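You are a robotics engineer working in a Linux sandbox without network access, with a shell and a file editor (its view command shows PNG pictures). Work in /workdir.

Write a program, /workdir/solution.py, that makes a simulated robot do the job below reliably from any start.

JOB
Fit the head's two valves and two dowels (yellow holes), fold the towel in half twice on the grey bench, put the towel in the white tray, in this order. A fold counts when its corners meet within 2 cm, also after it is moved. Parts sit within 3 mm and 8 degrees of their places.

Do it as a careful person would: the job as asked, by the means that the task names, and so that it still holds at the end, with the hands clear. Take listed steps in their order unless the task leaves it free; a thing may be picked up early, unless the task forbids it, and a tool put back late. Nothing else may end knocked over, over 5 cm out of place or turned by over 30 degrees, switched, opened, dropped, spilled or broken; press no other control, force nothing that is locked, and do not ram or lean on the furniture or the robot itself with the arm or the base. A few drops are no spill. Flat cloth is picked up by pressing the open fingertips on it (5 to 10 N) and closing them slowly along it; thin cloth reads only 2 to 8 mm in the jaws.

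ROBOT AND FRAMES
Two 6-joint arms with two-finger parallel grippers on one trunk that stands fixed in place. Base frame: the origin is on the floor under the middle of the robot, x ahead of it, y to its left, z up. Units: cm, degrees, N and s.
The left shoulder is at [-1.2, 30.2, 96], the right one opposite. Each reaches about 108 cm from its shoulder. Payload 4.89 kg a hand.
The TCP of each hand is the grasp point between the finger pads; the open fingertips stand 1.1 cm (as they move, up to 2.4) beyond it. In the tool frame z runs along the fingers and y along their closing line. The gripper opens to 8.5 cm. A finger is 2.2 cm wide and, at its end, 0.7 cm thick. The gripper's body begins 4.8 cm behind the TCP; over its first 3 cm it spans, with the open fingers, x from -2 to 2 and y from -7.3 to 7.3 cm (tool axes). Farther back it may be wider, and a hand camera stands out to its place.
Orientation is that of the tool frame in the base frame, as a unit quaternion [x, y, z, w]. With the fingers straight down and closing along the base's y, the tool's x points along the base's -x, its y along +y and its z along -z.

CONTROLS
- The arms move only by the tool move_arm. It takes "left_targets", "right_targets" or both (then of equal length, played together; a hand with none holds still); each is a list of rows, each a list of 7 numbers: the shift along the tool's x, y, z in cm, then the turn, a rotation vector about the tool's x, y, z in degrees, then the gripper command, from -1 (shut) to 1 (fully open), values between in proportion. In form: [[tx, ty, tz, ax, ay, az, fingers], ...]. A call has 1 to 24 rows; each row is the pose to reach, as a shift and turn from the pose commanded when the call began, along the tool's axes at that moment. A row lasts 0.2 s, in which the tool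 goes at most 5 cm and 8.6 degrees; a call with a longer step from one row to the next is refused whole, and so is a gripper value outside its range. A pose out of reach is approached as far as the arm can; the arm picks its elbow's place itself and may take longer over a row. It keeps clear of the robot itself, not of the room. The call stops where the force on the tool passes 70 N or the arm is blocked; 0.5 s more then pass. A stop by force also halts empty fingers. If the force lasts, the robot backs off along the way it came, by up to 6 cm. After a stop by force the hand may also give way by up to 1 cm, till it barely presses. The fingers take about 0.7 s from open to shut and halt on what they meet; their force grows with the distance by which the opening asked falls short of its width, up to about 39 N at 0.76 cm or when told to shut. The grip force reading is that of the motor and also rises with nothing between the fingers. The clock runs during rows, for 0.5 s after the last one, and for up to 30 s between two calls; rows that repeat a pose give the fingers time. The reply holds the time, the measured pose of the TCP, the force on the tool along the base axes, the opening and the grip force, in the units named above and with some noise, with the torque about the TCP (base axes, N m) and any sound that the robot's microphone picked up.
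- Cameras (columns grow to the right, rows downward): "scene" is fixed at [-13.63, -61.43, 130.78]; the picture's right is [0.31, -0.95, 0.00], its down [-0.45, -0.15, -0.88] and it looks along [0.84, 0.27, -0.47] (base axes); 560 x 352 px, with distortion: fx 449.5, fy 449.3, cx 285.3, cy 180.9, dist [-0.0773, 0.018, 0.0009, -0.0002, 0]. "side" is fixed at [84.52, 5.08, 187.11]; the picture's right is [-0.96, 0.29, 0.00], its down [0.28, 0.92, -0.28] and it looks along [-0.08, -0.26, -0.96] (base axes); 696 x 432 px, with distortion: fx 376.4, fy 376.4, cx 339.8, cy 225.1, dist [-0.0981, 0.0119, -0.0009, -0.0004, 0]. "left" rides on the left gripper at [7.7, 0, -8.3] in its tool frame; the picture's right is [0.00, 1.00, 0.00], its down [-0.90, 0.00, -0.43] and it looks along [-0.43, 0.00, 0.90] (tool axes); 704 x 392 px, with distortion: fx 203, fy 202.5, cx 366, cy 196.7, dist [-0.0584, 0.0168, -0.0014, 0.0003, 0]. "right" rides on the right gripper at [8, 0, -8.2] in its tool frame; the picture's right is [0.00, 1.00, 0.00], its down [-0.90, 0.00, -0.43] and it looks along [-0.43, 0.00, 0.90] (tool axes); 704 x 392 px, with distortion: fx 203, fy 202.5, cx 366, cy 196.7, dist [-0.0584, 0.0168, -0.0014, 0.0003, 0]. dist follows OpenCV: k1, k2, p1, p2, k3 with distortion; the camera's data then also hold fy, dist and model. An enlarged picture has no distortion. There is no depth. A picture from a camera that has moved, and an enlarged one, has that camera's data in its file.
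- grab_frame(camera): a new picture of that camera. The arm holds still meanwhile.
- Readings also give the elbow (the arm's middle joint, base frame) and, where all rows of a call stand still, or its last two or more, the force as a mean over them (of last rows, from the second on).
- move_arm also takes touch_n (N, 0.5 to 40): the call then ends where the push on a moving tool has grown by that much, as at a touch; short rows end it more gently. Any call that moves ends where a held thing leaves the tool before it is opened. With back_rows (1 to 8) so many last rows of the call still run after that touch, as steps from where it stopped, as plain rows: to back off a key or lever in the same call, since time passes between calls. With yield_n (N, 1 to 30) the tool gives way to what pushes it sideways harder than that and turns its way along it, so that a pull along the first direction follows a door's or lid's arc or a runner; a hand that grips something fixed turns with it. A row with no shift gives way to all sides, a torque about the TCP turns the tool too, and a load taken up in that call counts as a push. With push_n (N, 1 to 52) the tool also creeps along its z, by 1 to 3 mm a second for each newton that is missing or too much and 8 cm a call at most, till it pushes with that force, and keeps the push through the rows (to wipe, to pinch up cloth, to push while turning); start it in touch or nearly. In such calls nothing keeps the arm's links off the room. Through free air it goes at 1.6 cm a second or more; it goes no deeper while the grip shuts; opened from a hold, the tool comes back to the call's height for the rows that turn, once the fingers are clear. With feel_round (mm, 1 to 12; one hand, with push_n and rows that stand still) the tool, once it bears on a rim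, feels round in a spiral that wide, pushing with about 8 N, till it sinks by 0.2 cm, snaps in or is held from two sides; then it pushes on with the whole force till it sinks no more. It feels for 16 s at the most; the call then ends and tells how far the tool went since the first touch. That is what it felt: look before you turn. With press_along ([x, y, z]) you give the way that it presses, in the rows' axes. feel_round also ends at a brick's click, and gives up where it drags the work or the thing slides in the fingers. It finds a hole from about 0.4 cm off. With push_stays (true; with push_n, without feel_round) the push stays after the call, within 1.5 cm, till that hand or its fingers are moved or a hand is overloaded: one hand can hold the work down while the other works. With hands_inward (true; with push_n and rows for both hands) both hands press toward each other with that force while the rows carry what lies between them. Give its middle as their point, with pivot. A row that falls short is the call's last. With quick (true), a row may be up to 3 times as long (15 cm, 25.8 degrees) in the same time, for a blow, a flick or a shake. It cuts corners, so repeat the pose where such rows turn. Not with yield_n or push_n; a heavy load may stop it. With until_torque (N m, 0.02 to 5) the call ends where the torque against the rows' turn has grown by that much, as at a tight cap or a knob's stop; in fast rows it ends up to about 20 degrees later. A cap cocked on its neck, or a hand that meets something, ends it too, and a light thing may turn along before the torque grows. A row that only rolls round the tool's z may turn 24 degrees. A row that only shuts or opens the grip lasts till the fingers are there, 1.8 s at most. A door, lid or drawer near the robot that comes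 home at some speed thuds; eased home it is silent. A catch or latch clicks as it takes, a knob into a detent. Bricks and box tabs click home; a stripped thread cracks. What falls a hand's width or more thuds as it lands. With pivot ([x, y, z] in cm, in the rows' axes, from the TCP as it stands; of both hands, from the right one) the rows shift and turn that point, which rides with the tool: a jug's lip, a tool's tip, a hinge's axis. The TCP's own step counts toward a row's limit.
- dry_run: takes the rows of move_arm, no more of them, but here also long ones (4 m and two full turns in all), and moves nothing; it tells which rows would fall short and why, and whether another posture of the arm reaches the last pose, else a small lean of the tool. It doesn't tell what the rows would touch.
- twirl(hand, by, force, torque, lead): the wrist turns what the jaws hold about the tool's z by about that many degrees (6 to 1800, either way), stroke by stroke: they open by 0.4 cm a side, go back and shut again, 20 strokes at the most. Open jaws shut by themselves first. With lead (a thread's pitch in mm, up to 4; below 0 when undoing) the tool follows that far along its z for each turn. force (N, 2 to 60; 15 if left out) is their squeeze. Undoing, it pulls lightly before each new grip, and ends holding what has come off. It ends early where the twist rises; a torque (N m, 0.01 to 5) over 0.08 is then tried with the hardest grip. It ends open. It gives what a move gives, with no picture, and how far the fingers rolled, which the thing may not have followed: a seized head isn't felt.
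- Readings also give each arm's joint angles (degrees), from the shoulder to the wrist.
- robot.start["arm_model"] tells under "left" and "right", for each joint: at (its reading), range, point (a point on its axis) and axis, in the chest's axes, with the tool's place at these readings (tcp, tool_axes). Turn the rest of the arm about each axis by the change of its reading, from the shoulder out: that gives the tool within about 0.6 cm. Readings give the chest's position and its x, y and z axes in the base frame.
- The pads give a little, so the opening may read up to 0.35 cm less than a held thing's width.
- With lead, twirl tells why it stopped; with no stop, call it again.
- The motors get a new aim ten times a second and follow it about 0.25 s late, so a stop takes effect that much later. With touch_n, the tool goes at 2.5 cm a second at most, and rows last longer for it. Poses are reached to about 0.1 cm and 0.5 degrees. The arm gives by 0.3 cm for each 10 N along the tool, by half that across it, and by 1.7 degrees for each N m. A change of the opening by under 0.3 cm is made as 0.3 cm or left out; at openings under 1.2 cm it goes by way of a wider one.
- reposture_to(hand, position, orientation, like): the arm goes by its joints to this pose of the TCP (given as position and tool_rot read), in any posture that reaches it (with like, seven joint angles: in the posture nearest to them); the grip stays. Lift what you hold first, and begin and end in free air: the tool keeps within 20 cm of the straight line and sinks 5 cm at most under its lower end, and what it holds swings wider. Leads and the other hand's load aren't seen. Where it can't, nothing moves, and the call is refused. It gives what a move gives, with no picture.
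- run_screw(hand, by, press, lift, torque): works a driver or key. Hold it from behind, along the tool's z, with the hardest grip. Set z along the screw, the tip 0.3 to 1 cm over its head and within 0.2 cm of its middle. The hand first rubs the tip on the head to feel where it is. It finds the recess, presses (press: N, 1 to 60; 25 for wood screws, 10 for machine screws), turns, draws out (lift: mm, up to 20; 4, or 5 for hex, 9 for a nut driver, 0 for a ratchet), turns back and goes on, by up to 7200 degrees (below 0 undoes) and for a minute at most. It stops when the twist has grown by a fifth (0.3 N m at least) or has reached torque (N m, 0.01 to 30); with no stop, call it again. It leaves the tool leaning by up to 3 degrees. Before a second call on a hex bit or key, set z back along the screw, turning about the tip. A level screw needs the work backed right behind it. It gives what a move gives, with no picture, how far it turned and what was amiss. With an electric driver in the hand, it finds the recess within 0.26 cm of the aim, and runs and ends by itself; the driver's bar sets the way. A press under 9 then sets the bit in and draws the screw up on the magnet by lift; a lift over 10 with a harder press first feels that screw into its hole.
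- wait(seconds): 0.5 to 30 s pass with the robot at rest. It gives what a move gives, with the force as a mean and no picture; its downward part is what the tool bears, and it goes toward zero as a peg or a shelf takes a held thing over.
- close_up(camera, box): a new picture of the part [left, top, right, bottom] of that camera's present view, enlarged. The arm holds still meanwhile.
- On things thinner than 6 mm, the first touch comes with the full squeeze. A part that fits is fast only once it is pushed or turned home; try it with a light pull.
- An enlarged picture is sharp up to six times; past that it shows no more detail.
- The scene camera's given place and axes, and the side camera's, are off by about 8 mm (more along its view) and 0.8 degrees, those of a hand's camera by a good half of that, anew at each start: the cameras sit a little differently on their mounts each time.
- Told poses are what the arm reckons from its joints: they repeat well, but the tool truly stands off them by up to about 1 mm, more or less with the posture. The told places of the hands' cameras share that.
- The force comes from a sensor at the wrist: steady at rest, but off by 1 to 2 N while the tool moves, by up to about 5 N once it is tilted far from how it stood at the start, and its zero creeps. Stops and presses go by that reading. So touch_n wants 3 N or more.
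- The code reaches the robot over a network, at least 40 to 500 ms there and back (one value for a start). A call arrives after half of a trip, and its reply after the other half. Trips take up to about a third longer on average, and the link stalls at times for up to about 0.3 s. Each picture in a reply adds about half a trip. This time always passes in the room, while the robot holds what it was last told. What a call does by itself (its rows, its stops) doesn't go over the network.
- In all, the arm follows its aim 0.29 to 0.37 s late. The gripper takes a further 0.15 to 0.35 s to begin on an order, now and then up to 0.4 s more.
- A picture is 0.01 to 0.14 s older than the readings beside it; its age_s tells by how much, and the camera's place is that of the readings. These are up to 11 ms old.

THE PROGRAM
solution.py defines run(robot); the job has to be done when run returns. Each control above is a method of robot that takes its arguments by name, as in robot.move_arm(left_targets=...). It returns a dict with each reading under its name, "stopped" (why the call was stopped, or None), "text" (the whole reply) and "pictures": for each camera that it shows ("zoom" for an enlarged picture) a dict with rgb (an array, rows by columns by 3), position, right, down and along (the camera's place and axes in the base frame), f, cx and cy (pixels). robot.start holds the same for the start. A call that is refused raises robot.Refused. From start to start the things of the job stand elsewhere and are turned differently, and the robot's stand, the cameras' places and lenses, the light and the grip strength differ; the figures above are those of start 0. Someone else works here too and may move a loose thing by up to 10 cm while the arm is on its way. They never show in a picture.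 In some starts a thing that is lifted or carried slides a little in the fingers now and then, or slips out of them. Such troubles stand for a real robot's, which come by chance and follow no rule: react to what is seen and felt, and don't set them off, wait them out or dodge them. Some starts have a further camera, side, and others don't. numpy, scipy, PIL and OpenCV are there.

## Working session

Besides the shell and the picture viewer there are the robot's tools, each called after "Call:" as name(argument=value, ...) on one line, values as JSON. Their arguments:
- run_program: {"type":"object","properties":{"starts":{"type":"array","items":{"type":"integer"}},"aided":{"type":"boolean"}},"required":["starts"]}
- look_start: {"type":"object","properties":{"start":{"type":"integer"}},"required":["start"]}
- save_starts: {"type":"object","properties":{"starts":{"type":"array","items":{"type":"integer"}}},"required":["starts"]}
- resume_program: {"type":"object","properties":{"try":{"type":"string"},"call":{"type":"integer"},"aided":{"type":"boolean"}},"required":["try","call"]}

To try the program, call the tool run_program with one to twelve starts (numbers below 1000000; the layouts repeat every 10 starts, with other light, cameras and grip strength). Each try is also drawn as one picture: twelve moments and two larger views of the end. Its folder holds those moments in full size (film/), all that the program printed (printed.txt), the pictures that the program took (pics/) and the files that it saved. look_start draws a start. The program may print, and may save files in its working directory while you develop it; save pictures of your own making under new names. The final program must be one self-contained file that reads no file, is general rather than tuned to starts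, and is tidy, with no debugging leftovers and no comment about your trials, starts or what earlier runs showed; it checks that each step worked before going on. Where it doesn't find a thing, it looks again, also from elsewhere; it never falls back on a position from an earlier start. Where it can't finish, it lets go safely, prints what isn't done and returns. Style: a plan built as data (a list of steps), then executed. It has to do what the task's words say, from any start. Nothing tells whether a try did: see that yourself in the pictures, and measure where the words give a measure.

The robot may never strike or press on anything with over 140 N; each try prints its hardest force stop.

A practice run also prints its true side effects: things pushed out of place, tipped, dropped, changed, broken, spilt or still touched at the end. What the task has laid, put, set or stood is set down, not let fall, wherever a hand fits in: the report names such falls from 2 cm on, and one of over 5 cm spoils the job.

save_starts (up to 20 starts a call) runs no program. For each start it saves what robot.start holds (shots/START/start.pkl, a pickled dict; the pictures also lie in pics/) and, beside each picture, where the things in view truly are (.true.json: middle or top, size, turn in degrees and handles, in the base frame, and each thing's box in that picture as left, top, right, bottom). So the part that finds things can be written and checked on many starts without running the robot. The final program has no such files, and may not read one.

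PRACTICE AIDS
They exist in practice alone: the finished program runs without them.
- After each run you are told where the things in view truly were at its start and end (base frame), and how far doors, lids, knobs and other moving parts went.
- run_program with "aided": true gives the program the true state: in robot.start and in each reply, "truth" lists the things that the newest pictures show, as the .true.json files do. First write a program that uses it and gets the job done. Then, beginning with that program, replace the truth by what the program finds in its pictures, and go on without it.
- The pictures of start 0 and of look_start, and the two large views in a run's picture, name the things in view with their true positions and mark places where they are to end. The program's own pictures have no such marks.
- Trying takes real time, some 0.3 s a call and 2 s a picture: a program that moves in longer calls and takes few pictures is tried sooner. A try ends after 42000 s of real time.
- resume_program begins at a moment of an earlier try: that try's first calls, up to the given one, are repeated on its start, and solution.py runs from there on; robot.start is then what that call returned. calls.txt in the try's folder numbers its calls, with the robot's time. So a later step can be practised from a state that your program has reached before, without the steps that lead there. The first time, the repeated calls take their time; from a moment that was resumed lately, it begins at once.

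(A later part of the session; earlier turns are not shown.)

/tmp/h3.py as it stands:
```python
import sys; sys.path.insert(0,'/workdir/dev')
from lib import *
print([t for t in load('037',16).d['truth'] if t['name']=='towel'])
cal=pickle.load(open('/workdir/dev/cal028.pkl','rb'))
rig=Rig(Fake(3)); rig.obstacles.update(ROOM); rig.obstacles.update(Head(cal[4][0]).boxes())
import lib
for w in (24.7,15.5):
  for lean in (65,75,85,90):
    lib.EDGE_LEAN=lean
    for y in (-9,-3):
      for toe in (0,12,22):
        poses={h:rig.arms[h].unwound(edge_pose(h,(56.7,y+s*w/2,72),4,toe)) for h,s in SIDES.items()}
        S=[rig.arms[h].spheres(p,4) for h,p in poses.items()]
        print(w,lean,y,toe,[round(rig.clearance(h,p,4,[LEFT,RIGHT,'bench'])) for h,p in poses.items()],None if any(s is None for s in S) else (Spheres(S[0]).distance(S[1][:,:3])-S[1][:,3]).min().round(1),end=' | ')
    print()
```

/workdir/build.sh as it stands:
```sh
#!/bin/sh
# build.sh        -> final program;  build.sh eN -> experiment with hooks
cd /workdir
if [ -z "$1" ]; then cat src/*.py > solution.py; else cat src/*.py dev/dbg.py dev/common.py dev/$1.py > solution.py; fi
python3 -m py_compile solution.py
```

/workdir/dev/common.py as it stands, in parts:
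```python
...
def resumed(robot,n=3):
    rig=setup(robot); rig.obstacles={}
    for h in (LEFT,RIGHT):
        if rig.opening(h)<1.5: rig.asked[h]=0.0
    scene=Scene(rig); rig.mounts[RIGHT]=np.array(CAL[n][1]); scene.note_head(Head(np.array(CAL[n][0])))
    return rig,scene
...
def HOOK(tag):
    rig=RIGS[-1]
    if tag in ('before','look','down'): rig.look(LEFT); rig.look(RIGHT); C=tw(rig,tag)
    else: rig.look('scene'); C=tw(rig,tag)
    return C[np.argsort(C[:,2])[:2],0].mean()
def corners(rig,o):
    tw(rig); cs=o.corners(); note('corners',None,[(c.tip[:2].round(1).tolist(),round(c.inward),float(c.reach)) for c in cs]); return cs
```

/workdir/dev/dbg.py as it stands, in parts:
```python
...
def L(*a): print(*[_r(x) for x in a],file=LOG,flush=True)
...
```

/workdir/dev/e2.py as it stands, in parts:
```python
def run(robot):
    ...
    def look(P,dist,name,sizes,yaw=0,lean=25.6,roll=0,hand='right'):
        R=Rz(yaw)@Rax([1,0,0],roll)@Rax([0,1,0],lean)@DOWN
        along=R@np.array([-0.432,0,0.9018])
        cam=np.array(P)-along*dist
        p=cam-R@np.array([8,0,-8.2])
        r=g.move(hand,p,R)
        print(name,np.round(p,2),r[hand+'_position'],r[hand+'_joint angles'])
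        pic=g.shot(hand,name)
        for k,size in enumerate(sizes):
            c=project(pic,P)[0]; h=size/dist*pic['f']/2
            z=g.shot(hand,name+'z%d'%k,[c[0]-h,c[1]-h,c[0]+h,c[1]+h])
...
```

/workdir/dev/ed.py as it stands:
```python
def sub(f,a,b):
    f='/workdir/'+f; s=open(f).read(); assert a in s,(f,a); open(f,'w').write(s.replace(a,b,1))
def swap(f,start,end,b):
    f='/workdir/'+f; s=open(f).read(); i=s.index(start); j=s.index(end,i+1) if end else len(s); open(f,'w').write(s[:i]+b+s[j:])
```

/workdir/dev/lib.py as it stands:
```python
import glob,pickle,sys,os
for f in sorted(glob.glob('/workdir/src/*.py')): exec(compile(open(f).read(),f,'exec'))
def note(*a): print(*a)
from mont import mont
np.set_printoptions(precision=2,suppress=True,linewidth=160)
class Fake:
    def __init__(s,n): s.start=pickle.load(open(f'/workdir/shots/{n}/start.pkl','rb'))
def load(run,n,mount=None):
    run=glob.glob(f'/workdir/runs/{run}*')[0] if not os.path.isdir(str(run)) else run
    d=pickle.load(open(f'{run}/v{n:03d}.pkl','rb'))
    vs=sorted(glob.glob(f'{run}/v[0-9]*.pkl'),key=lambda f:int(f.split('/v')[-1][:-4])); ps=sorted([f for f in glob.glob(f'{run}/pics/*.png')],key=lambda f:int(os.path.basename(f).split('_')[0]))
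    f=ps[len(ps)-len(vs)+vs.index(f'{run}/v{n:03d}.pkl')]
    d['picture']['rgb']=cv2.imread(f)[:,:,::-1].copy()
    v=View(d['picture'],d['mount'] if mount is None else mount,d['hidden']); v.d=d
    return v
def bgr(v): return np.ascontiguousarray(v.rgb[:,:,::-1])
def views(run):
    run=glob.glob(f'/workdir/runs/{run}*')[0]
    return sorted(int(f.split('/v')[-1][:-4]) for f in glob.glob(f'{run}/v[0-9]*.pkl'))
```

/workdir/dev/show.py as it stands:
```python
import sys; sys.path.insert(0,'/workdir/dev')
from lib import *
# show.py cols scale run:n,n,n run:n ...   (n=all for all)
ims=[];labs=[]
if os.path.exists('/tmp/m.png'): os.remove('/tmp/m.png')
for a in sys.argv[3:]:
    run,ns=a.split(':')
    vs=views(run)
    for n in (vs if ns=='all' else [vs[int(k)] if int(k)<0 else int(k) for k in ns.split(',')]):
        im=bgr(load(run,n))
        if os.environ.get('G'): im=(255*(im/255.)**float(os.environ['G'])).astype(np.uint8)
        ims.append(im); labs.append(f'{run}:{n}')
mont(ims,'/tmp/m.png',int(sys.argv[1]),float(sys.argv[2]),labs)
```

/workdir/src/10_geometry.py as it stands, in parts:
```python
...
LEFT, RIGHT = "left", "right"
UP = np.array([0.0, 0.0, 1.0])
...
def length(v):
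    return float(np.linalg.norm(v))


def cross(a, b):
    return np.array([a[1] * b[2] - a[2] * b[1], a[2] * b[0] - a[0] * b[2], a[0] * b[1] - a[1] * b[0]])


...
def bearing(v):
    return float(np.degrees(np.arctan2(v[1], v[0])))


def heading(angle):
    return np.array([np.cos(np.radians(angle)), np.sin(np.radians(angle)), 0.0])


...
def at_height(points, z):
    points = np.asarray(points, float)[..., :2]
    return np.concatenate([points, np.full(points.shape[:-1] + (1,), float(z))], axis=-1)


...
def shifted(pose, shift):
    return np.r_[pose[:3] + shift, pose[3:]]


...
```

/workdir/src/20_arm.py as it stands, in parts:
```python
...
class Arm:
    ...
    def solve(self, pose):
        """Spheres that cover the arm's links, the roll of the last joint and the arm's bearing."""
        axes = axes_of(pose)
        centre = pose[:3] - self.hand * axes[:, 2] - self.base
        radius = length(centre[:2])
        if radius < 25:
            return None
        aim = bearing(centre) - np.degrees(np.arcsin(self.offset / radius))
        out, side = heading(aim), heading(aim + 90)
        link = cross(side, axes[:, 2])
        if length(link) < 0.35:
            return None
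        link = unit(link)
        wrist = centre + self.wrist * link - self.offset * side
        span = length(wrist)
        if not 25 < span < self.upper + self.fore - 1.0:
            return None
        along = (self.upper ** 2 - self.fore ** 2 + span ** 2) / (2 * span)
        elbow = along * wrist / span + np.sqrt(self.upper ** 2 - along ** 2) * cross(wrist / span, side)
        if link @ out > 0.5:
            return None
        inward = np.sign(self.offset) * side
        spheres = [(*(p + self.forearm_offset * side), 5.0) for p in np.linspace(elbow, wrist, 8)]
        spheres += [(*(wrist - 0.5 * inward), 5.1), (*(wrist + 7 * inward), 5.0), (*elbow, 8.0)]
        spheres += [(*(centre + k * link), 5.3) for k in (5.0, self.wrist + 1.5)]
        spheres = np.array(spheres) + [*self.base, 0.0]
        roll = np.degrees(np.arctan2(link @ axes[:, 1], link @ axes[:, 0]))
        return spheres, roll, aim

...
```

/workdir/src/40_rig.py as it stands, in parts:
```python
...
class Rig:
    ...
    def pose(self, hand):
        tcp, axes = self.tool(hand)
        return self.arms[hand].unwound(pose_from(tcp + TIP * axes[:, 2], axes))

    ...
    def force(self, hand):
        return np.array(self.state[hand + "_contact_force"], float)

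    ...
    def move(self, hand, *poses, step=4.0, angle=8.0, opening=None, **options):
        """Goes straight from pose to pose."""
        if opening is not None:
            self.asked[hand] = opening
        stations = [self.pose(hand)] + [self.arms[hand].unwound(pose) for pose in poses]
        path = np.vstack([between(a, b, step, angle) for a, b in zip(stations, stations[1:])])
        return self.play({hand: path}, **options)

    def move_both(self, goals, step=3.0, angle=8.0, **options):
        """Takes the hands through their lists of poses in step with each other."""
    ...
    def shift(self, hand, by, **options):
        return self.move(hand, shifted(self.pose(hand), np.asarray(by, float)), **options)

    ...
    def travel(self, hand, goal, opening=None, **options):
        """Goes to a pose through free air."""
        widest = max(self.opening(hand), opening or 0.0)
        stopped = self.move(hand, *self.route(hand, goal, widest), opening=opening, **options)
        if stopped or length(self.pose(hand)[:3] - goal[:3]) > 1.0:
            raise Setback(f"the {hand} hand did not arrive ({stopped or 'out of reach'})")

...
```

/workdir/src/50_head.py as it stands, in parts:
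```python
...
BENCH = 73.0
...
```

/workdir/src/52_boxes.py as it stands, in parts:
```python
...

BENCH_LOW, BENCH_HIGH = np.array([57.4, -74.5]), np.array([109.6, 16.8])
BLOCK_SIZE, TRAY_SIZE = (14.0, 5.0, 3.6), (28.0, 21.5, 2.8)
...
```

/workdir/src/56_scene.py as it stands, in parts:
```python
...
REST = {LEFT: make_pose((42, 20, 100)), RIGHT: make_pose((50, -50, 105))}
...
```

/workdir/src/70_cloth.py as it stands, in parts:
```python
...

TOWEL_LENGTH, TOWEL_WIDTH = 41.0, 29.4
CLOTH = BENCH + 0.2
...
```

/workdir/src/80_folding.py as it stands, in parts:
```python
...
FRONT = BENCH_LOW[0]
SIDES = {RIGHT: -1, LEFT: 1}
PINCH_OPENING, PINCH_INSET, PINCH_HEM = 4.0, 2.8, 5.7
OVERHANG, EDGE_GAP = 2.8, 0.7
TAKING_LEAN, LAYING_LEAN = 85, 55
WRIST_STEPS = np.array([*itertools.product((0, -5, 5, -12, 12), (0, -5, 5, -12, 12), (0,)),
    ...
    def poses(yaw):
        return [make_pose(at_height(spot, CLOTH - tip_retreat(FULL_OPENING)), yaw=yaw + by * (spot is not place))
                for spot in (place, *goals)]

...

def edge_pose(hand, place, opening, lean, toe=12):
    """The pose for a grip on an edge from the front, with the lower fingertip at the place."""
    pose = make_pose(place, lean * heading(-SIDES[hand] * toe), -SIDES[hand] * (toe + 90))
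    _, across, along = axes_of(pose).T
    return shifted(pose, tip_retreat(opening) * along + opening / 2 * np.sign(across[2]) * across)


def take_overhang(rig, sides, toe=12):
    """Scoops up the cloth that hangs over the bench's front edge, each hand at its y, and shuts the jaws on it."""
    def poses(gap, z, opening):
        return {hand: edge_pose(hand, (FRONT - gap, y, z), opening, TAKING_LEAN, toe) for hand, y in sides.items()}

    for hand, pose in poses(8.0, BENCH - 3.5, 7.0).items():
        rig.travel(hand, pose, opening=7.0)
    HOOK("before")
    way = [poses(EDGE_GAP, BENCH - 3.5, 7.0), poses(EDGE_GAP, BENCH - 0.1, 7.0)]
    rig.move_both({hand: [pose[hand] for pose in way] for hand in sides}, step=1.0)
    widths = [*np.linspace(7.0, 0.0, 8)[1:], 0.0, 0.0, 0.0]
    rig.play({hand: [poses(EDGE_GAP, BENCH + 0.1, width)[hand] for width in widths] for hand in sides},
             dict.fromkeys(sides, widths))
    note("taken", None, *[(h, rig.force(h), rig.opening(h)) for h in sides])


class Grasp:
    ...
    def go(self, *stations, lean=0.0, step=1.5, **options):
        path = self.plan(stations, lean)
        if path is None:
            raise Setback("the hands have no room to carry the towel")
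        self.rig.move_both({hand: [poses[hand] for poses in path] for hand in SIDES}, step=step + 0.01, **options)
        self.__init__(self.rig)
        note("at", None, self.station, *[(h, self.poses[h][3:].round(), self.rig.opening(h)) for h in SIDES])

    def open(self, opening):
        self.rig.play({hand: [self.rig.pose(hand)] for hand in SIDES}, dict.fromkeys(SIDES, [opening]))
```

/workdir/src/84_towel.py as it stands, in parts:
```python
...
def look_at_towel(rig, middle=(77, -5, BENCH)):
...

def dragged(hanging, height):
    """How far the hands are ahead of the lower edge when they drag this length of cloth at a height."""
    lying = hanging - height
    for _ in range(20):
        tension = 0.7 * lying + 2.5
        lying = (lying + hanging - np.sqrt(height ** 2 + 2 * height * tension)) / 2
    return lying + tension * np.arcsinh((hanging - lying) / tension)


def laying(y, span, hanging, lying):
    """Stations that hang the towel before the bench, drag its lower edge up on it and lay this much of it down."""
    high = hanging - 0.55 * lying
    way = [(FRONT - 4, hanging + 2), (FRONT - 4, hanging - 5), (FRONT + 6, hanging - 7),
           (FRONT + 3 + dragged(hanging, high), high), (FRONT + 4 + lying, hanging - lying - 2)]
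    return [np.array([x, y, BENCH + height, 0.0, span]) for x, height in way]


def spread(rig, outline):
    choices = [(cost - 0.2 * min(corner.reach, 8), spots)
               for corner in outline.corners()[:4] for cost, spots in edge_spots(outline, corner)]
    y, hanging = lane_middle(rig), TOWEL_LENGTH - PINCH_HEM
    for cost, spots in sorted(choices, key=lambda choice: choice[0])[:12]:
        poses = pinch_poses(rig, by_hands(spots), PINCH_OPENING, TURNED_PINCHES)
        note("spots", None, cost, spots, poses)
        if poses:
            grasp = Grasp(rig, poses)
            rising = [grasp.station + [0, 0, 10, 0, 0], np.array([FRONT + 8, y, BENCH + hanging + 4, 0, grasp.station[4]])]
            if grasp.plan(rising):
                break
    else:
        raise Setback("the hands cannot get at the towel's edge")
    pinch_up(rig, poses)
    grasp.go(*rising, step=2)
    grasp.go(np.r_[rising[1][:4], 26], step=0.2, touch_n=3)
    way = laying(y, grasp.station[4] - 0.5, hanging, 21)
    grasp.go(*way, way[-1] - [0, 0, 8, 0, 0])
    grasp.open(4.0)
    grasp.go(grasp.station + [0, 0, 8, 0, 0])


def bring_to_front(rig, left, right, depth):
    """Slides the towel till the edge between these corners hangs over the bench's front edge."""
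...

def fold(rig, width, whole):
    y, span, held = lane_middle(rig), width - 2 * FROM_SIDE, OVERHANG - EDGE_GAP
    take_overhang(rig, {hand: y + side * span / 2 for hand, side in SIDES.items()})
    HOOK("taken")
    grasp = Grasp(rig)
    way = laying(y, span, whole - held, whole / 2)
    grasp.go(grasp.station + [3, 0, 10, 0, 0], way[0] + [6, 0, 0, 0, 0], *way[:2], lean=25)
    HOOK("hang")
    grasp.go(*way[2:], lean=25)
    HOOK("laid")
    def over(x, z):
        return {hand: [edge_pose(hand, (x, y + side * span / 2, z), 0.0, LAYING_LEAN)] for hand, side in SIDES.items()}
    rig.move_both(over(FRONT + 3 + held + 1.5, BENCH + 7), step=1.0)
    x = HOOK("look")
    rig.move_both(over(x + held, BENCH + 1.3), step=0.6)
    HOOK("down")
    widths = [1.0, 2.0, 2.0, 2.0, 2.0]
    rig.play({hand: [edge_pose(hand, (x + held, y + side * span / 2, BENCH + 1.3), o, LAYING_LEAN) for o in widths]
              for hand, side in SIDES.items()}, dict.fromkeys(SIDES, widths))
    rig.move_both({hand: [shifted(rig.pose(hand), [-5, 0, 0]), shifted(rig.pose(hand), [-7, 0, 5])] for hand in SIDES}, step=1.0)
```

Call:
resume_program(try="036_start0", call=44, aided=true)

```text
start 0: the program crashed; ended at 109 s after 9 calls; force stops 0; side effects: none; picture: runs/038_start0/film.png
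truly, at the start (base frame, cm): scraped cylinder head middle [69.5, -38.2, 78.0], turned -144.0 degrees; big lapped valve middle [66.7, -69.8, 73.8], turned 112.0 degrees; small lapped valve middle [75.7, -69.7, 73.7], turned 166.0 degrees; dowel sleeve middle [63.4, -57.9, 77.6], turned -94.0 degrees; dowel sleeve middle [63.1, -61.3, 77.6], turned -94.0 degrees; towel middle [84.3, -5.0, 74.8], its own corners [[82.3, -8.0, 73.1], [85.6, -15.5, 75.6], [96.4, -8.4, 73.1], [78.0, 8.6, 73.1]], 30% lying open; grey bench top [83.4, -28.8, 73.0], turned -90.0 degrees; white tray top [96.5, -58.4, 73.4], turned -89.0 degrees; valve block middle [68.0, -59.9, 75.2], turned -94.0 degrees
truly, at the end (base frame, cm): scraped cylinder head middle [69.5, -38.2, 78.0], turned -144.0 degrees; big lapped valve middle [66.7, -69.8, 73.8], turned 112.0 degrees; small lapped valve middle [75.7, -69.7, 73.7], turned 166.0 degrees; dowel sleeve middle [63.4, -57.9, 77.6], turned -94.0 degrees; dowel sleeve middle [63.1, -61.3, 77.6], turned -94.0 degrees; towel middle [71.1, -6.7, 73.3], its own corners [[56.2, 8.4, 71.3], [55.4, -21.2, 71.0], [75.5, -20.2, 73.9], [84.0, 7.1, 73.1]], 63% lying open; grey bench top [83.4, -28.8, 73.0], turned -90.0 degrees; white tray top [96.5, -58.4, 73.4], turned -89.0 degrees
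Traceback (most recent call last):
  File "solution.py", line 1769, in run
    fold(rig,TOWEL_WIDTH,TOWEL_LENGTH)
    ~~~~^^^^^^^^^^^^^^^^^^^^^^^^^^^^^^
  File "solution.py", line 1664, in fold
    take_overhang(rig, {hand: y + side * span / 2 for hand, side in SIDES.items()})
    ~~~~~~~~~~~~~^^^^^^^^^^^^^^^^^^^^^^^^^^^^^^^^^^^^^^^^^^^^^^^^^^^^^^^^^^^^^^^^^^
  File "solution.py", line 1497, in take_overhang
    rig.travel(hand, pose, opening=7.0)
    ~~~~~~~~~~^^^^^^^^^^^^^^^^^^^^^^^^^
  File "solution.py", line 467, in travel
    raise Setback(f"the {hand} hand did not arrive ({stopped or 'out of reach'})")
<run_path>.Setback: the right hand did not arrive (right hand out of reach, approached as far as the arm can)
```

```bash
cd /workdir && cat runs/038*/log.txt | cut -c1-260; tail -1 runs/038*/calls.txt; python3 dev/show.py 3 0.6 038:all
```

```text
   [7] None {'right hand out of reach, approached as far as the arm can': 'row 12 (row 12: joint 4 at its end (1 is at the shoulder); short by 0.7 cm and 7.0 degrees)'}
53 108.9 s move_armTraceback (most recent call last):
  File "/workdir/dev/show.py", line 13, in <module>
    mont(ims,'/tmp/m.png',int(sys.argv[1]),float(sys.argv[2]),labs)
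    ~~~~^^^^^^^^^^^^^^^^^^^^^^^^^^^^^^^^^^^^^^^^^^^^^^^^^^^^^^^^^^^
  File "/workdir/dev/mont.py", line 5, in mont
    h=max(i.shape[0] for i in ims); w=max(i.shape[1] for i in ims)
ValueError: max() iterable argument is empty
```

View /tmp/m.png

```text
The path /tmp/m.png does not exist. Please provide a valid path.
```

```bash
cd /workdir/dev && python3 - <<'E'
from ed import *
sub('src/20_arm.py','''        if link @ out > 0.5:
            return None''','''        pitch = (np.arctan2((wrist - elbow) @ -UP, (wrist - elbow) @ out) + np.arctan2(link @ -UP, link @ -out))
        if link @ out > 0.5 or np.degrees(pitch) > 179:
            return None''')
E
cd .. && sed -i 's/for lean in (65,75,85,90)/for lean in (65,75,80)/; s/72),4,toe)/72),4,lean,toe)/; s/56.7,y/53,y/; s/for toe in (0,12,22)/for toe in (0,12)/; 3d' /tmp/h3.py && python3 /tmp/h3.py; python3 - <<'E'
import json,glob
s=set()
for f in glob.glob('/workdir/shots/*/pics/*scene*.true.json')+glob.glob('/workdir/shots/*/*scene*.true.json'):
    d=json.load(open(f)); d=d if isinstance(d,list) else d.get('things',d)
    for t in d:
        if 'bench' in t['name']: s.add(str({k:v for k,v in t.items() if k not in('box','name')}))
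print(s)
E
```

```text
24.7 65 -9 0 [8, 22] 11.1 | 24.7 65 -9 12 [-100, 22] None | 24.7 65 -3 0 [11, 18] 11.1 | 24.7 65 -3 12 [11, 18] 15.3 | 
24.7 75 -9 0 [-100, 22] None | 24.7 75 -9 12 [-100, 22] None | 24.7 75 -3 0 [-100, 18] None | 24.7 75 -3 12 [-100, -100] None | 
24.7 80 -9 0 [-100, 22] None | 24.7 80 -9 12 [-100, 22] None | 24.7 80 -3 0 [-100, 19] None | 24.7 80 -3 12 [-100, -100] None | 
15.5 65 -9 0 [11, 23] 1.9 | 15.5 65 -9 12 [10, 22] 6.1 | 15.5 65 -3 0 [14, 21] 1.9 | 15.5 65 -3 12 [13, 21] 6.1 | 
15.5 75 -9 0 [-100, 23] None | 15.5 75 -9 12 [-100, 23] None | 15.5 75 -3 0 [15, 21] 1.9 | 15.5 75 -3 12 [-100, 21] None | 
15.5 80 -9 0 [-100, 23] None | 15.5 80 -9 12 [-100, 23] None | 15.5 80 -3 0 [-100, 21] None | 15.5 80 -3 12 [-100, 21] None | 
{"{'top': [83.4, -28.8, 73.0], 'size': [89.5, 50.5], 'yaw': -90.0}", "{'top': [83.5, -28.8, 73.0], 'size': [89.5, 50.5], 'yaw': -90.0}"}
```

```bash
cd /workdir/dev && python3 - <<'E'
from ed import *
sub('src/80_folding.py','OVERHANG, EDGE_GAP = 2.8, 0.7\nTAKING_LEAN, LAYING_LEAN = 85, 55','OVERHANG, EDGE_GAP = 2.0, 0.45\nTAKING_LEAN, LAYING_LEAN = 58, 55')
sub('src/80_folding.py','lean, toe=12','lean, toe=8')
sub('src/80_folding.py','sides, toe=12','sides, toe=8')
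sub('src/80_folding.py','poses(8.0, BENCH - 3.5, 7.0)','poses(4.5, BENCH - 2.5, 7.0)')
sub('src/80_folding.py','poses(EDGE_GAP, BENCH - 3.5, 7.0)','poses(EDGE_GAP, BENCH - 2.5, 7.0)')
E
cat > e29.py <<'E'
def run(robot):
    rig,scene=resumed(robot,0)
    for h,y in ((RIGHT,-19),(LEFT,11)):
        rig.travel(h,edge_pose(h,(FRONT-2,y,72),7,55,0),opening=7.0)
        rig.move(h,edge_pose(h,(FRONT+1.5,y,72),7,55,0),step=0.15,touch_n=4)
        L(h,rig.pose(h)-edge_pose(h,(0,y,72),7,55,0),rig.force(h),rig.state[h+'_joint angles']); rig.shift(h,(-3,0,0))
    rig.travel(LEFT,REST[LEFT])
    bring_to_front(rig,np.array([57.7,4.1,CLOTH]),np.array([62.4,-25.0,CLOTH]),11)
    fold(rig,TOWEL_WIDTH,TOWEL_LENGTH)
    corners(rig,look_at_towel(rig))
E
cd .. && ./build.sh e29
```

```text
(no output)
```

Call:
resume_program(try="036_start0", call=44, aided=true)

```text
start 0: the program ran to its end; ended at 188 s after 45 calls; force stops 0; side effects: none; picture: runs/039_start0/film.png
truly, at the start (base frame, cm): scraped cylinder head middle [69.5, -38.2, 78.0], turned -144.0 degrees; big lapped valve middle [66.7, -69.8, 73.8], turned 112.0 degrees; small lapped valve middle [75.7, -69.7, 73.7], turned 166.0 degrees; dowel sleeve middle [63.4, -57.9, 77.6], turned -94.0 degrees; dowel sleeve middle [63.1, -61.3, 77.6], turned -94.0 degrees; towel middle [84.3, -5.0, 74.8], its own corners [[82.3, -8.0, 73.1], [85.6, -15.5, 75.6], [96.4, -8.4, 73.1], [78.0, 8.6, 73.1]], 30% lying open; grey bench top [83.4, -28.8, 73.0], turned -90.0 degrees; white tray top [96.5, -58.4, 73.4], turned -89.0 degrees; valve block middle [68.0, -59.9, 75.2], turned -94.0 degrees
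truly, at the end (base frame, cm): scraped cylinder head middle [69.5, -38.2, 78.0], turned -144.0 degrees; big lapped valve middle [66.7, -69.8, 73.8], turned 112.0 degrees; small lapped valve middle [75.7, -69.7, 73.7], turned 166.0 degrees; dowel sleeve middle [63.4, -57.9, 77.6], turned -94.0 degrees; dowel sleeve middle [63.1, -61.3, 77.6], turned -94.0 degrees; towel middle [73.7, -6.0, 73.3], its own corners [[71.0, 7.6, 74.3], [69.4, -21.7, 73.5], [65.8, -19.5, 73.1], [67.4, 9.7, 73.3]], 46% lying open; grey bench top [83.4, -28.8, 73.0], turned -90.0 degrees; white tray top [96.5, -58.4, 73.4], turned -89.0 degrees
```

```bash
cd /workdir && cat runs/039*/log.txt | cut -c1-260; tail -1 runs/039*/calls.txt; python3 dev/show.py 3 0.6 039:-12,-11,-7,-6,-5,-4,-3,-2,-1
```

```text
right [57.28, 0.02, 0.01, -0.17, 0.3, 0.09] [-2.1, 0.2, 1.6] [15.6, 54.4, 0.0, 130.4, 238.7, 102.4, -80.8]
left [57.27, 0.03, 0.05, -0.1, -0.3, -0.27] [-4.3, 1.7, -3.1] [26.3, 53.9, 0.0, 123.2, 229.0, 111.0, -74.3]
  TOWEL before [[56.4, 8.1, 71.8], [55.7, -21.5, 72.7], [76.7, -20.3, 73.9], [84.8, 7.1, 73.1]] 0.64 75.9
21 144s taken ['right', [-0.9, -0.1, 1.6], 0.15] ['left', [-2.3, 2.5, -0.2], 0.19]
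  TOWEL taken [[55.6, 8.0, 74.1], [55.9, -21.4, 74.1], [76.7, -20.3, 73.9], [84.7, 7.3, 73.1]] 0.65 75.9
24 154s at [53.35, -6.55, 107.46, -0.06, 24.84] ['right', [23.0, 1.0, 90.0], 0.15] ['left', [27.0, -3.0, -90.0], 0.15]
  TOWEL hang [[52.5, 7.8, 109.1], [52.8, -21.4, 108.9], [52.1, -21.3, 67.7], [52.2, 8.0, 67.7]] 0.07 109.1
27 162s at [81.86, -6.43, 89.9, -0.14, 24.73] ['right', [18.0, 11.0, 90.0], 0.15] ['left', [49.0, 32.0, -90.0], 0.15]
  TOWEL laid [[80.1, 6.6, 91.7], [81.5, -21.4, 90.9], [65.8, -19.6, 73.8], [67.2, 9.7, 73.3]] 0.47 91.7
  TOWEL look [[62.1, 7.9, 81.1], [62.5, -21.4, 80.9], [65.7, -19.6, 73.8], [67.2, 9.8, 73.3]] 0.53 81.1
  TOWEL down [[66.7, 7.7, 75.4], [67.1, -21.4, 75.3], [66.2, -19.5, 73.0], [67.5, 9.7, 73.3]] 0.44 75.7
  TOWEL  [[71.0, 7.6, 74.3], [69.4, -21.7, 73.5], [65.8, -19.5, 73.1], [67.4, 9.7, 73.3]] 0.46 74.7
43 188s corners [[[64.9, -21.6], 41, 20.0], [[82.9, -20.7], 134, 20.0], [[83.4, 9.0], -135, 20.0]]
89 187.8 s close_up
```

View /tmp/m.png

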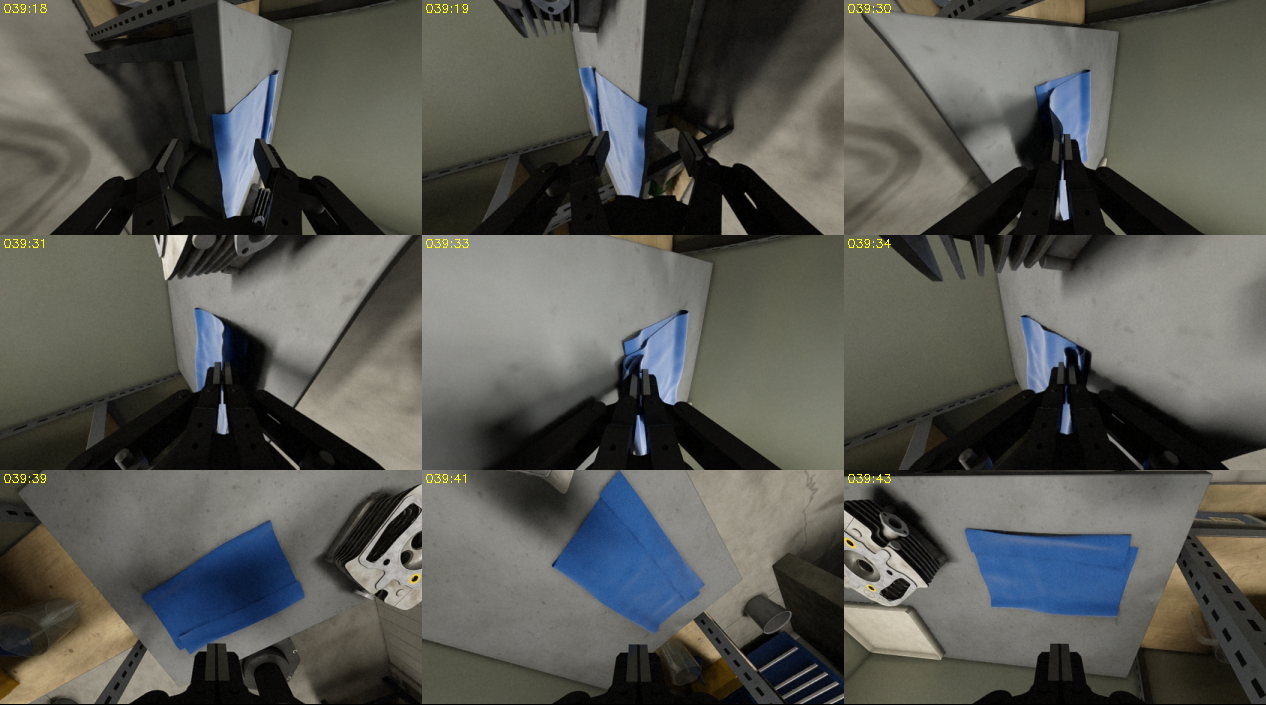

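```bash
cd /workdir
cd dev && python3 - <<'E'
from ed import *
sub('src/52_boxes.py','57.4, -74.5','57.3, -74.5')
sub('src/70_cloth.py','41.0, 29.4','41.2, 29.4')
swap('src/84_towel.py','def dragged','def spread','''def laying(y, span, hanging, lying, dip=3.0):
    """Stations that hang the towel before the bench, brush its hem over the edge and lay this much of it down."""
    way = [(-4, -2), (-4, dip), (7 + dip, dip), (3.5 + lying, lying - 3.5), (4 + lying, lying + 2)]
    return [np.array([FRONT + x, y, BENCH + hanging - down, 0.0, span]) for x, down in way]


''')
sub('src/84_towel.py','hanging, 21)','hanging, 21, 5.0)')
sub('src/84_towel.py','''def fold(rig, width, whole):''','''def fold(rig, width, whole, take=True):''')
sub('src/84_towel.py','''    take_overhang(rig, {''','''    if take: take_overhang(rig, {''')
sub('src/84_towel.py','''    grasp.go(*way[2:], lean=25)''','''    grasp.go(way[2], lean=25, step=1.0)
    HOOK("brushed")
    grasp.go(*way[3:], lean=25)''')
E
cat > e30.py <<'E'
def run(robot):
    rig,scene=resumed(robot,0)
    fold(rig,TOWEL_WIDTH,TOWEL_LENGTH,False)
    corners(rig,look_at_towel(rig))
E
cd .. && ./build.sh e30; sed -n 64,69p runs/039*/calls.txt
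```

```text
64 138.8 s grab_frame
65 138.9 s grab_frame
66 141.2 s move_arm
67 143.8 s move_arm
68 143.8 s grab_frame
69 149.2 s move_arm
```

Call:
resume_program(try="039_start0", call=67, aided=true)

```text
start 0: the program ran to its end; ended at 188 s after 25 calls; force stops 0; side effects: none; picture: runs/040_start0/film.png
truly, at the start (base frame, cm): scraped cylinder head middle [69.5, -38.2, 78.0], turned -144.0 degrees; big lapped valve middle [66.7, -69.8, 73.8], turned 112.0 degrees; small lapped valve middle [75.7, -69.7, 73.7], turned 166.0 degrees; dowel sleeve middle [63.4, -57.9, 77.6], turned -94.0 degrees; dowel sleeve middle [63.1, -61.3, 77.6], turned -94.0 degrees; towel middle [84.3, -5.0, 74.8], its own corners [[82.3, -8.0, 73.1], [85.6, -15.5, 75.6], [96.4, -8.4, 73.1], [78.0, 8.6, 73.1]], 30% lying open; grey bench top [83.4, -28.8, 73.0], turned -90.0 degrees; white tray top [96.5, -58.4, 73.4], turned -89.0 degrees; valve block middle [68.0, -59.9, 75.2], turned -94.0 degrees
truly, at the end (base frame, cm): scraped cylinder head middle [69.5, -38.2, 78.0], turned -144.0 degrees; big lapped valve middle [66.7, -69.8, 73.8], turned 112.0 degrees; small lapped valve middle [75.7, -69.7, 73.7], turned 166.0 degrees; dowel sleeve middle [63.4, -57.9, 77.6], turned -94.0 degrees; dowel sleeve middle [63.1, -61.3, 77.6], turned -94.0 degrees; towel middle [71.3, -6.3, 73.3], its own corners [[68.3, 7.5, 74.0], [66.2, -21.4, 74.0], [62.4, -20.6, 73.7], [62.5, 8.7, 73.3]], 47% lying open; grey bench top [83.4, -28.8, 73.0], turned -90.0 degrees; white tray top [96.5, -58.4, 73.4], turned -89.0 degrees
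```

```bash
cd /workdir && cat runs/040*/log.txt | cut -c1-260; tail -1 runs/040*/calls.txt; python3 dev/show.py 3 0.6 040:-7,-6,-5,-4,-3,-1
```

```text
  TOWEL taken [[55.6, 8.0, 74.1], [55.9, -21.4, 74.1], [76.7, -20.3, 73.9], [84.7, 7.3, 73.1]] 0.65 75.9
3 154s at [53.34, -6.6, 109.67, 0.1, 24.85] ['right', [23.0, 1.0, 90.0], 0.15] ['left', [27.0, -3.0, -90.0], 0.15]
  TOWEL hang [[52.5, 7.7, 111.4], [52.8, -21.4, 111.0], [55.5, -21.1, 69.9], [54.5, 8.3, 70.0]] 0.08 111.4
5 157s at [67.29, -6.42, 109.68, -0.21, 24.77] ['right', [23.0, 2.0, 91.0], 0.15] ['left', [32.0, 7.0, -90.0], 0.15]
  TOWEL brushed [[66.2, 7.5, 111.5], [66.7, -21.3, 111.1], [61.5, -20.9, 73.6], [62.3, 8.7, 73.1]] 0.18 111.5
7 162s at [81.91, -6.63, 90.03, -0.12, 24.9] ['right', [19.0, 11.0, 90.0], 0.15] ['left', [49.0, 32.0, -90.0], 0.15]
  TOWEL laid [[80.2, 6.5, 91.9], [81.5, -21.7, 91.1], [62.6, -20.7, 73.8], [62.7, 8.8, 73.3]] 0.56 91.9
  TOWEL look [[62.0, 7.8, 81.1], [62.4, -21.4, 81.0], [62.6, -20.7, 73.9], [62.7, 8.8, 73.3]] 0.49 81.1
  TOWEL down [[62.8, 7.9, 75.4], [63.3, -21.4, 75.3], [62.4, -20.6, 73.1], [62.5, 8.7, 73.4]] 0.47 76.0
  TOWEL  [[68.3, 7.5, 74.0], [66.2, -21.4, 74.0], [62.4, -20.6, 73.7], [62.5, 8.7, 73.3]] 0.47 74.7
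23 188s corners [[[81.4, 8.8], -133, 21.0], [[80.9, -21.0], 135, 19.5], [[62.5, 8.8], -46, 2.0]]
92 187.6 s close_up
```

View /tmp/m.png

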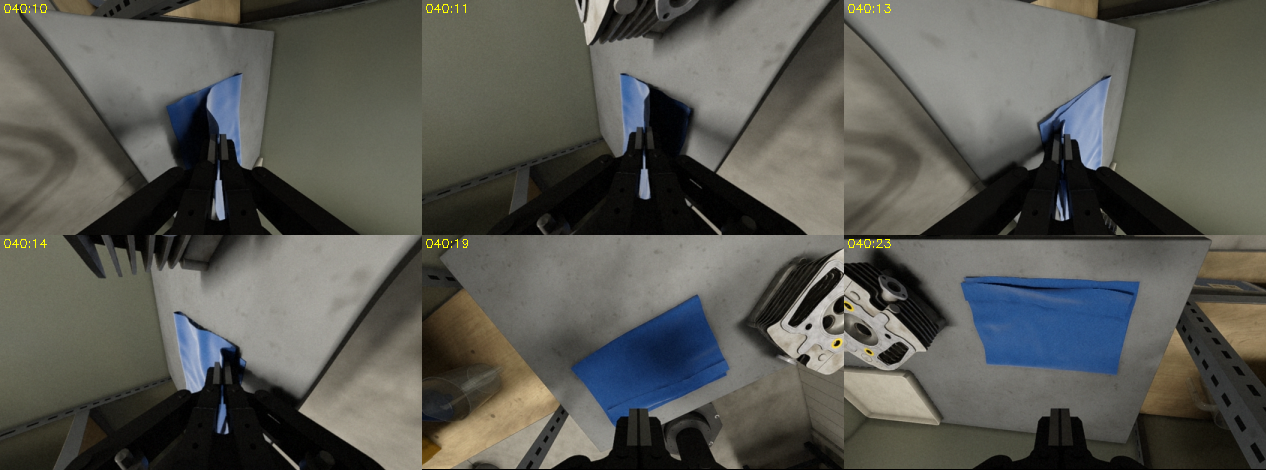

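```bash
cd /workdir/dev && python3 - <<'E'
from ed import *
swap('src/84_towel.py','    def over(',None,'''    def over(tips, short, z):
        inward = heading(bearing(tips[LEFT] - tips[RIGHT]) - 90)
        middle = (tips[LEFT] + tips[RIGHT]) / 2 + (held + short) * inward
        return {hand: [edge_pose(hand, at_height(middle + side * span / 2 * cross(UP, inward), BENCH + z), 0.0, LAYING_LEAN)]
                for hand, side in SIDES.items()}
    rig.move_both(over({hand: np.array([FRONT + 5, y + side, CLOTH]) for hand, side in SIDES.items()}, 5, 7), step=1.0)
    tips = HOOK("look")
    rig.move_both(over(tips, 1.5, 3.0), step=0.6)
    rig.move_both(over(tips, 0.2, 1.5), step=0.4)
    HOOK("down")
    grasp.open(1.3)
    rig.move_both({hand: [shifted(rig.pose(hand), [-4, 0, 0.5]), shifted(rig.pose(hand), [-7, 0, 5])] for hand in SIDES}, step=0.7)
''')
sub('dev/common.py',"    return C[np.argsort(C[:,2])[:2],0].mean()","    return dict(zip((RIGHT,LEFT),sorted(C[np.argsort(C[:,2])[:2]],key=lambda c:c[1])))")
sub('src/84_towel.py','(3.5 + lying, lying - 3.5), (4 + lying, lying + 2)]','(5 + lying, lying - 2.5), (5.5 + lying, lying + 2)]')
E
cat > e30.py <<'E'
def quad(rig):
    cs=corners(rig,look_at_towel(rig,(72,-6,BENCH))); T=np.array([c.tip for c in cs[:4]]); return T
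def run(robot):
    rig,scene=resumed(robot,0)
    fold(rig,TOWEL_WIDTH,TOWEL_LENGTH,False)
    T=quad(rig); a,b=sorted(T[np.argsort(T[:,1])[-2:]],key=lambda t:-t[0])
    bring_to_front(rig,a,b,TOWEL_WIDTH/2)
    fold(rig,length(a-b),TOWEL_WIDTH)
    quad(rig)
E
cd .. && ./build.sh e30
```

```text
(no output)
```

Call:
resume_program(try="039_start0", call=67, aided=true)

```text
start 0: the program ran to its end; ended at 259 s after 62 calls; force stops 0; side effects: none; picture: runs/041_start0/film.png
truly, at the start (base frame, cm): scraped cylinder head middle [69.5, -38.2, 78.0], turned -144.0 degrees; big lapped valve middle [66.7, -69.8, 73.8], turned 112.0 degrees; small lapped valve middle [75.7, -69.7, 73.7], turned 166.0 degrees; dowel sleeve middle [63.4, -57.9, 77.6], turned -94.0 degrees; dowel sleeve middle [63.1, -61.3, 77.6], turned -94.0 degrees; towel middle [84.3, -5.0, 74.8], its own corners [[82.3, -8.0, 73.1], [85.6, -15.5, 75.6], [96.4, -8.4, 73.1], [78.0, 8.6, 73.1]], 30% lying open; grey bench top [83.4, -28.8, 73.0], turned -90.0 degrees; white tray top [96.5, -58.4, 73.4], turned -89.0 degrees; valve block middle [68.0, -59.9, 75.2], turned -94.0 degrees
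truly, at the end (base frame, cm): scraped cylinder head middle [69.9, -38.5, 78.0], turned -140.0 degrees; big lapped valve middle [66.7, -69.8, 73.8], turned 112.0 degrees; small lapped valve middle [75.7, -69.7, 73.7], turned 166.0 degrees; dowel sleeve middle [63.4, -57.9, 77.6], turned -94.0 degrees; dowel sleeve middle [63.1, -61.3, 77.6], turned -94.0 degrees; towel middle [69.9, -15.1, 73.5], its own corners [[64.3, -27.2, 73.3], [59.2, -19.2, 73.1], [58.9, -19.5, 73.2], [63.8, -27.4, 73.2]], 29% lying open; grey bench top [83.4, -28.8, 73.0], turned -90.0 degrees; white tray top [96.5, -58.4, 73.4], turned -89.0 degrees
```

```bash
cd /workdir && tail -n +7 runs/041*/log.txt | cut -c1-260; tail -1 runs/041*/calls.txt; python3 dev/show.py 3 0.6 041:-14,-13,-12,-7,-6,-5,-3,-2,-1
```

```text
  TOWEL laid [[81.6, 6.4, 91.9], [83.0, -21.6, 91.0], [62.6, -20.7, 73.8], [62.3, 8.7, 73.3]] 0.56 91.9
  TOWEL look [[67.5, 7.9, 81.0], [67.9, -21.4, 80.9], [62.6, -20.7, 73.9], [62.3, 8.7, 73.3]] 0.53 81.0
  TOWEL down [[62.8, 8.4, 75.5], [63.5, -20.9, 75.5], [62.5, -20.7, 73.9], [62.1, 8.7, 73.3]] 0.52 75.5
  TOWEL  [[62.3, 8.4, 73.4], [63.1, -21.1, 73.4], [62.3, -20.7, 73.5], [62.1, 8.7, 73.2]] 0.52 74.5
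24 189s corners [[[82.7, 9.1], -133, 23.75], [[62.3, 8.9], -48, 23.5], [[62.4, -21.1], 46, 23.25], [[82.5, -20.9], 135, 23.0]]
  TOWEL before [[56.0, -16.9, 73.3], [85.5, -16.3, 73.4], [85.1, -17.0, 73.5], [55.6, -17.0, 73.1]] 0.51 74.4
36 215s taken ['right', [0.2, -0.2, 7.2], 0.28] ['left', [-2.8, 2.4, 0.4], 0.25]
  TOWEL taken [[55.9, -16.8, 74.2], [85.1, -16.2, 73.4], [84.7, -16.9, 73.6], [55.6, -17.0, 74.2]] 0.51 74.5
39 224s at [53.28, -6.46, 97.93, 0.04, 15.77] ['right', [27.0, 8.0, 90.0], 0.25] ['left', [24.0, -19.0, -90.0], 0.25]
  TOWEL hang [[52.8, -16.9, 99.0], [54.0, -16.1, 69.6], [53.7, -15.6, 69.7], [52.4, -17.1, 99.3]] 0.05 99.5
41 228s at [67.29, -6.56, 97.74, -0.08, 15.8] ['right', [27.0, 8.0, 90.0], 0.25] ['left', [24.0, -14.0, -90.0], 0.25]
  TOWEL brushed [[66.7, -17.0, 98.9], [63.2, -16.9, 73.1], [63.2, -17.4, 73.2], [66.4, -17.2, 99.2]] 0.11 99.3
43 231s at [77.51, -6.44, 84.15, 0.1, 15.74] ['right', [12.0, 18.0, 90.0], 0.25] ['left', [43.0, 6.0, -90.0], 0.25]
  TOWEL laid [[77.4, -17.0, 84.8], [63.5, -16.6, 73.1], [63.5, -17.0, 73.2], [77.2, -17.2, 85.2]] 0.3 85.8
  TOWEL look [[68.0, -16.9, 80.9], [63.5, -16.6, 73.1], [63.5, -17.0, 73.2], [67.5, -17.1, 81.1]] 0.26 81.1
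  TOWEL down [[64.7, -27.2, 75.2], [59.2, -19.2, 73.1], [58.9, -19.5, 73.2], [64.2, -27.3, 75.3]] 0.29 75.4
  TOWEL  [[64.3, -27.2, 73.3], [59.2, -19.2, 73.1], [58.9, -19.5, 73.2], [63.8, -27.4, 73.2]] 0.29 75.1
60 259s corners [[[79.3, -6.2], -155, 16.0], [[67.5, -1.1], -70, 16.0], [[63.7, -27.3], 45, 13.75], [[58.9, -19.5], 19, 5.25]]
129 258.9 s close_up
```

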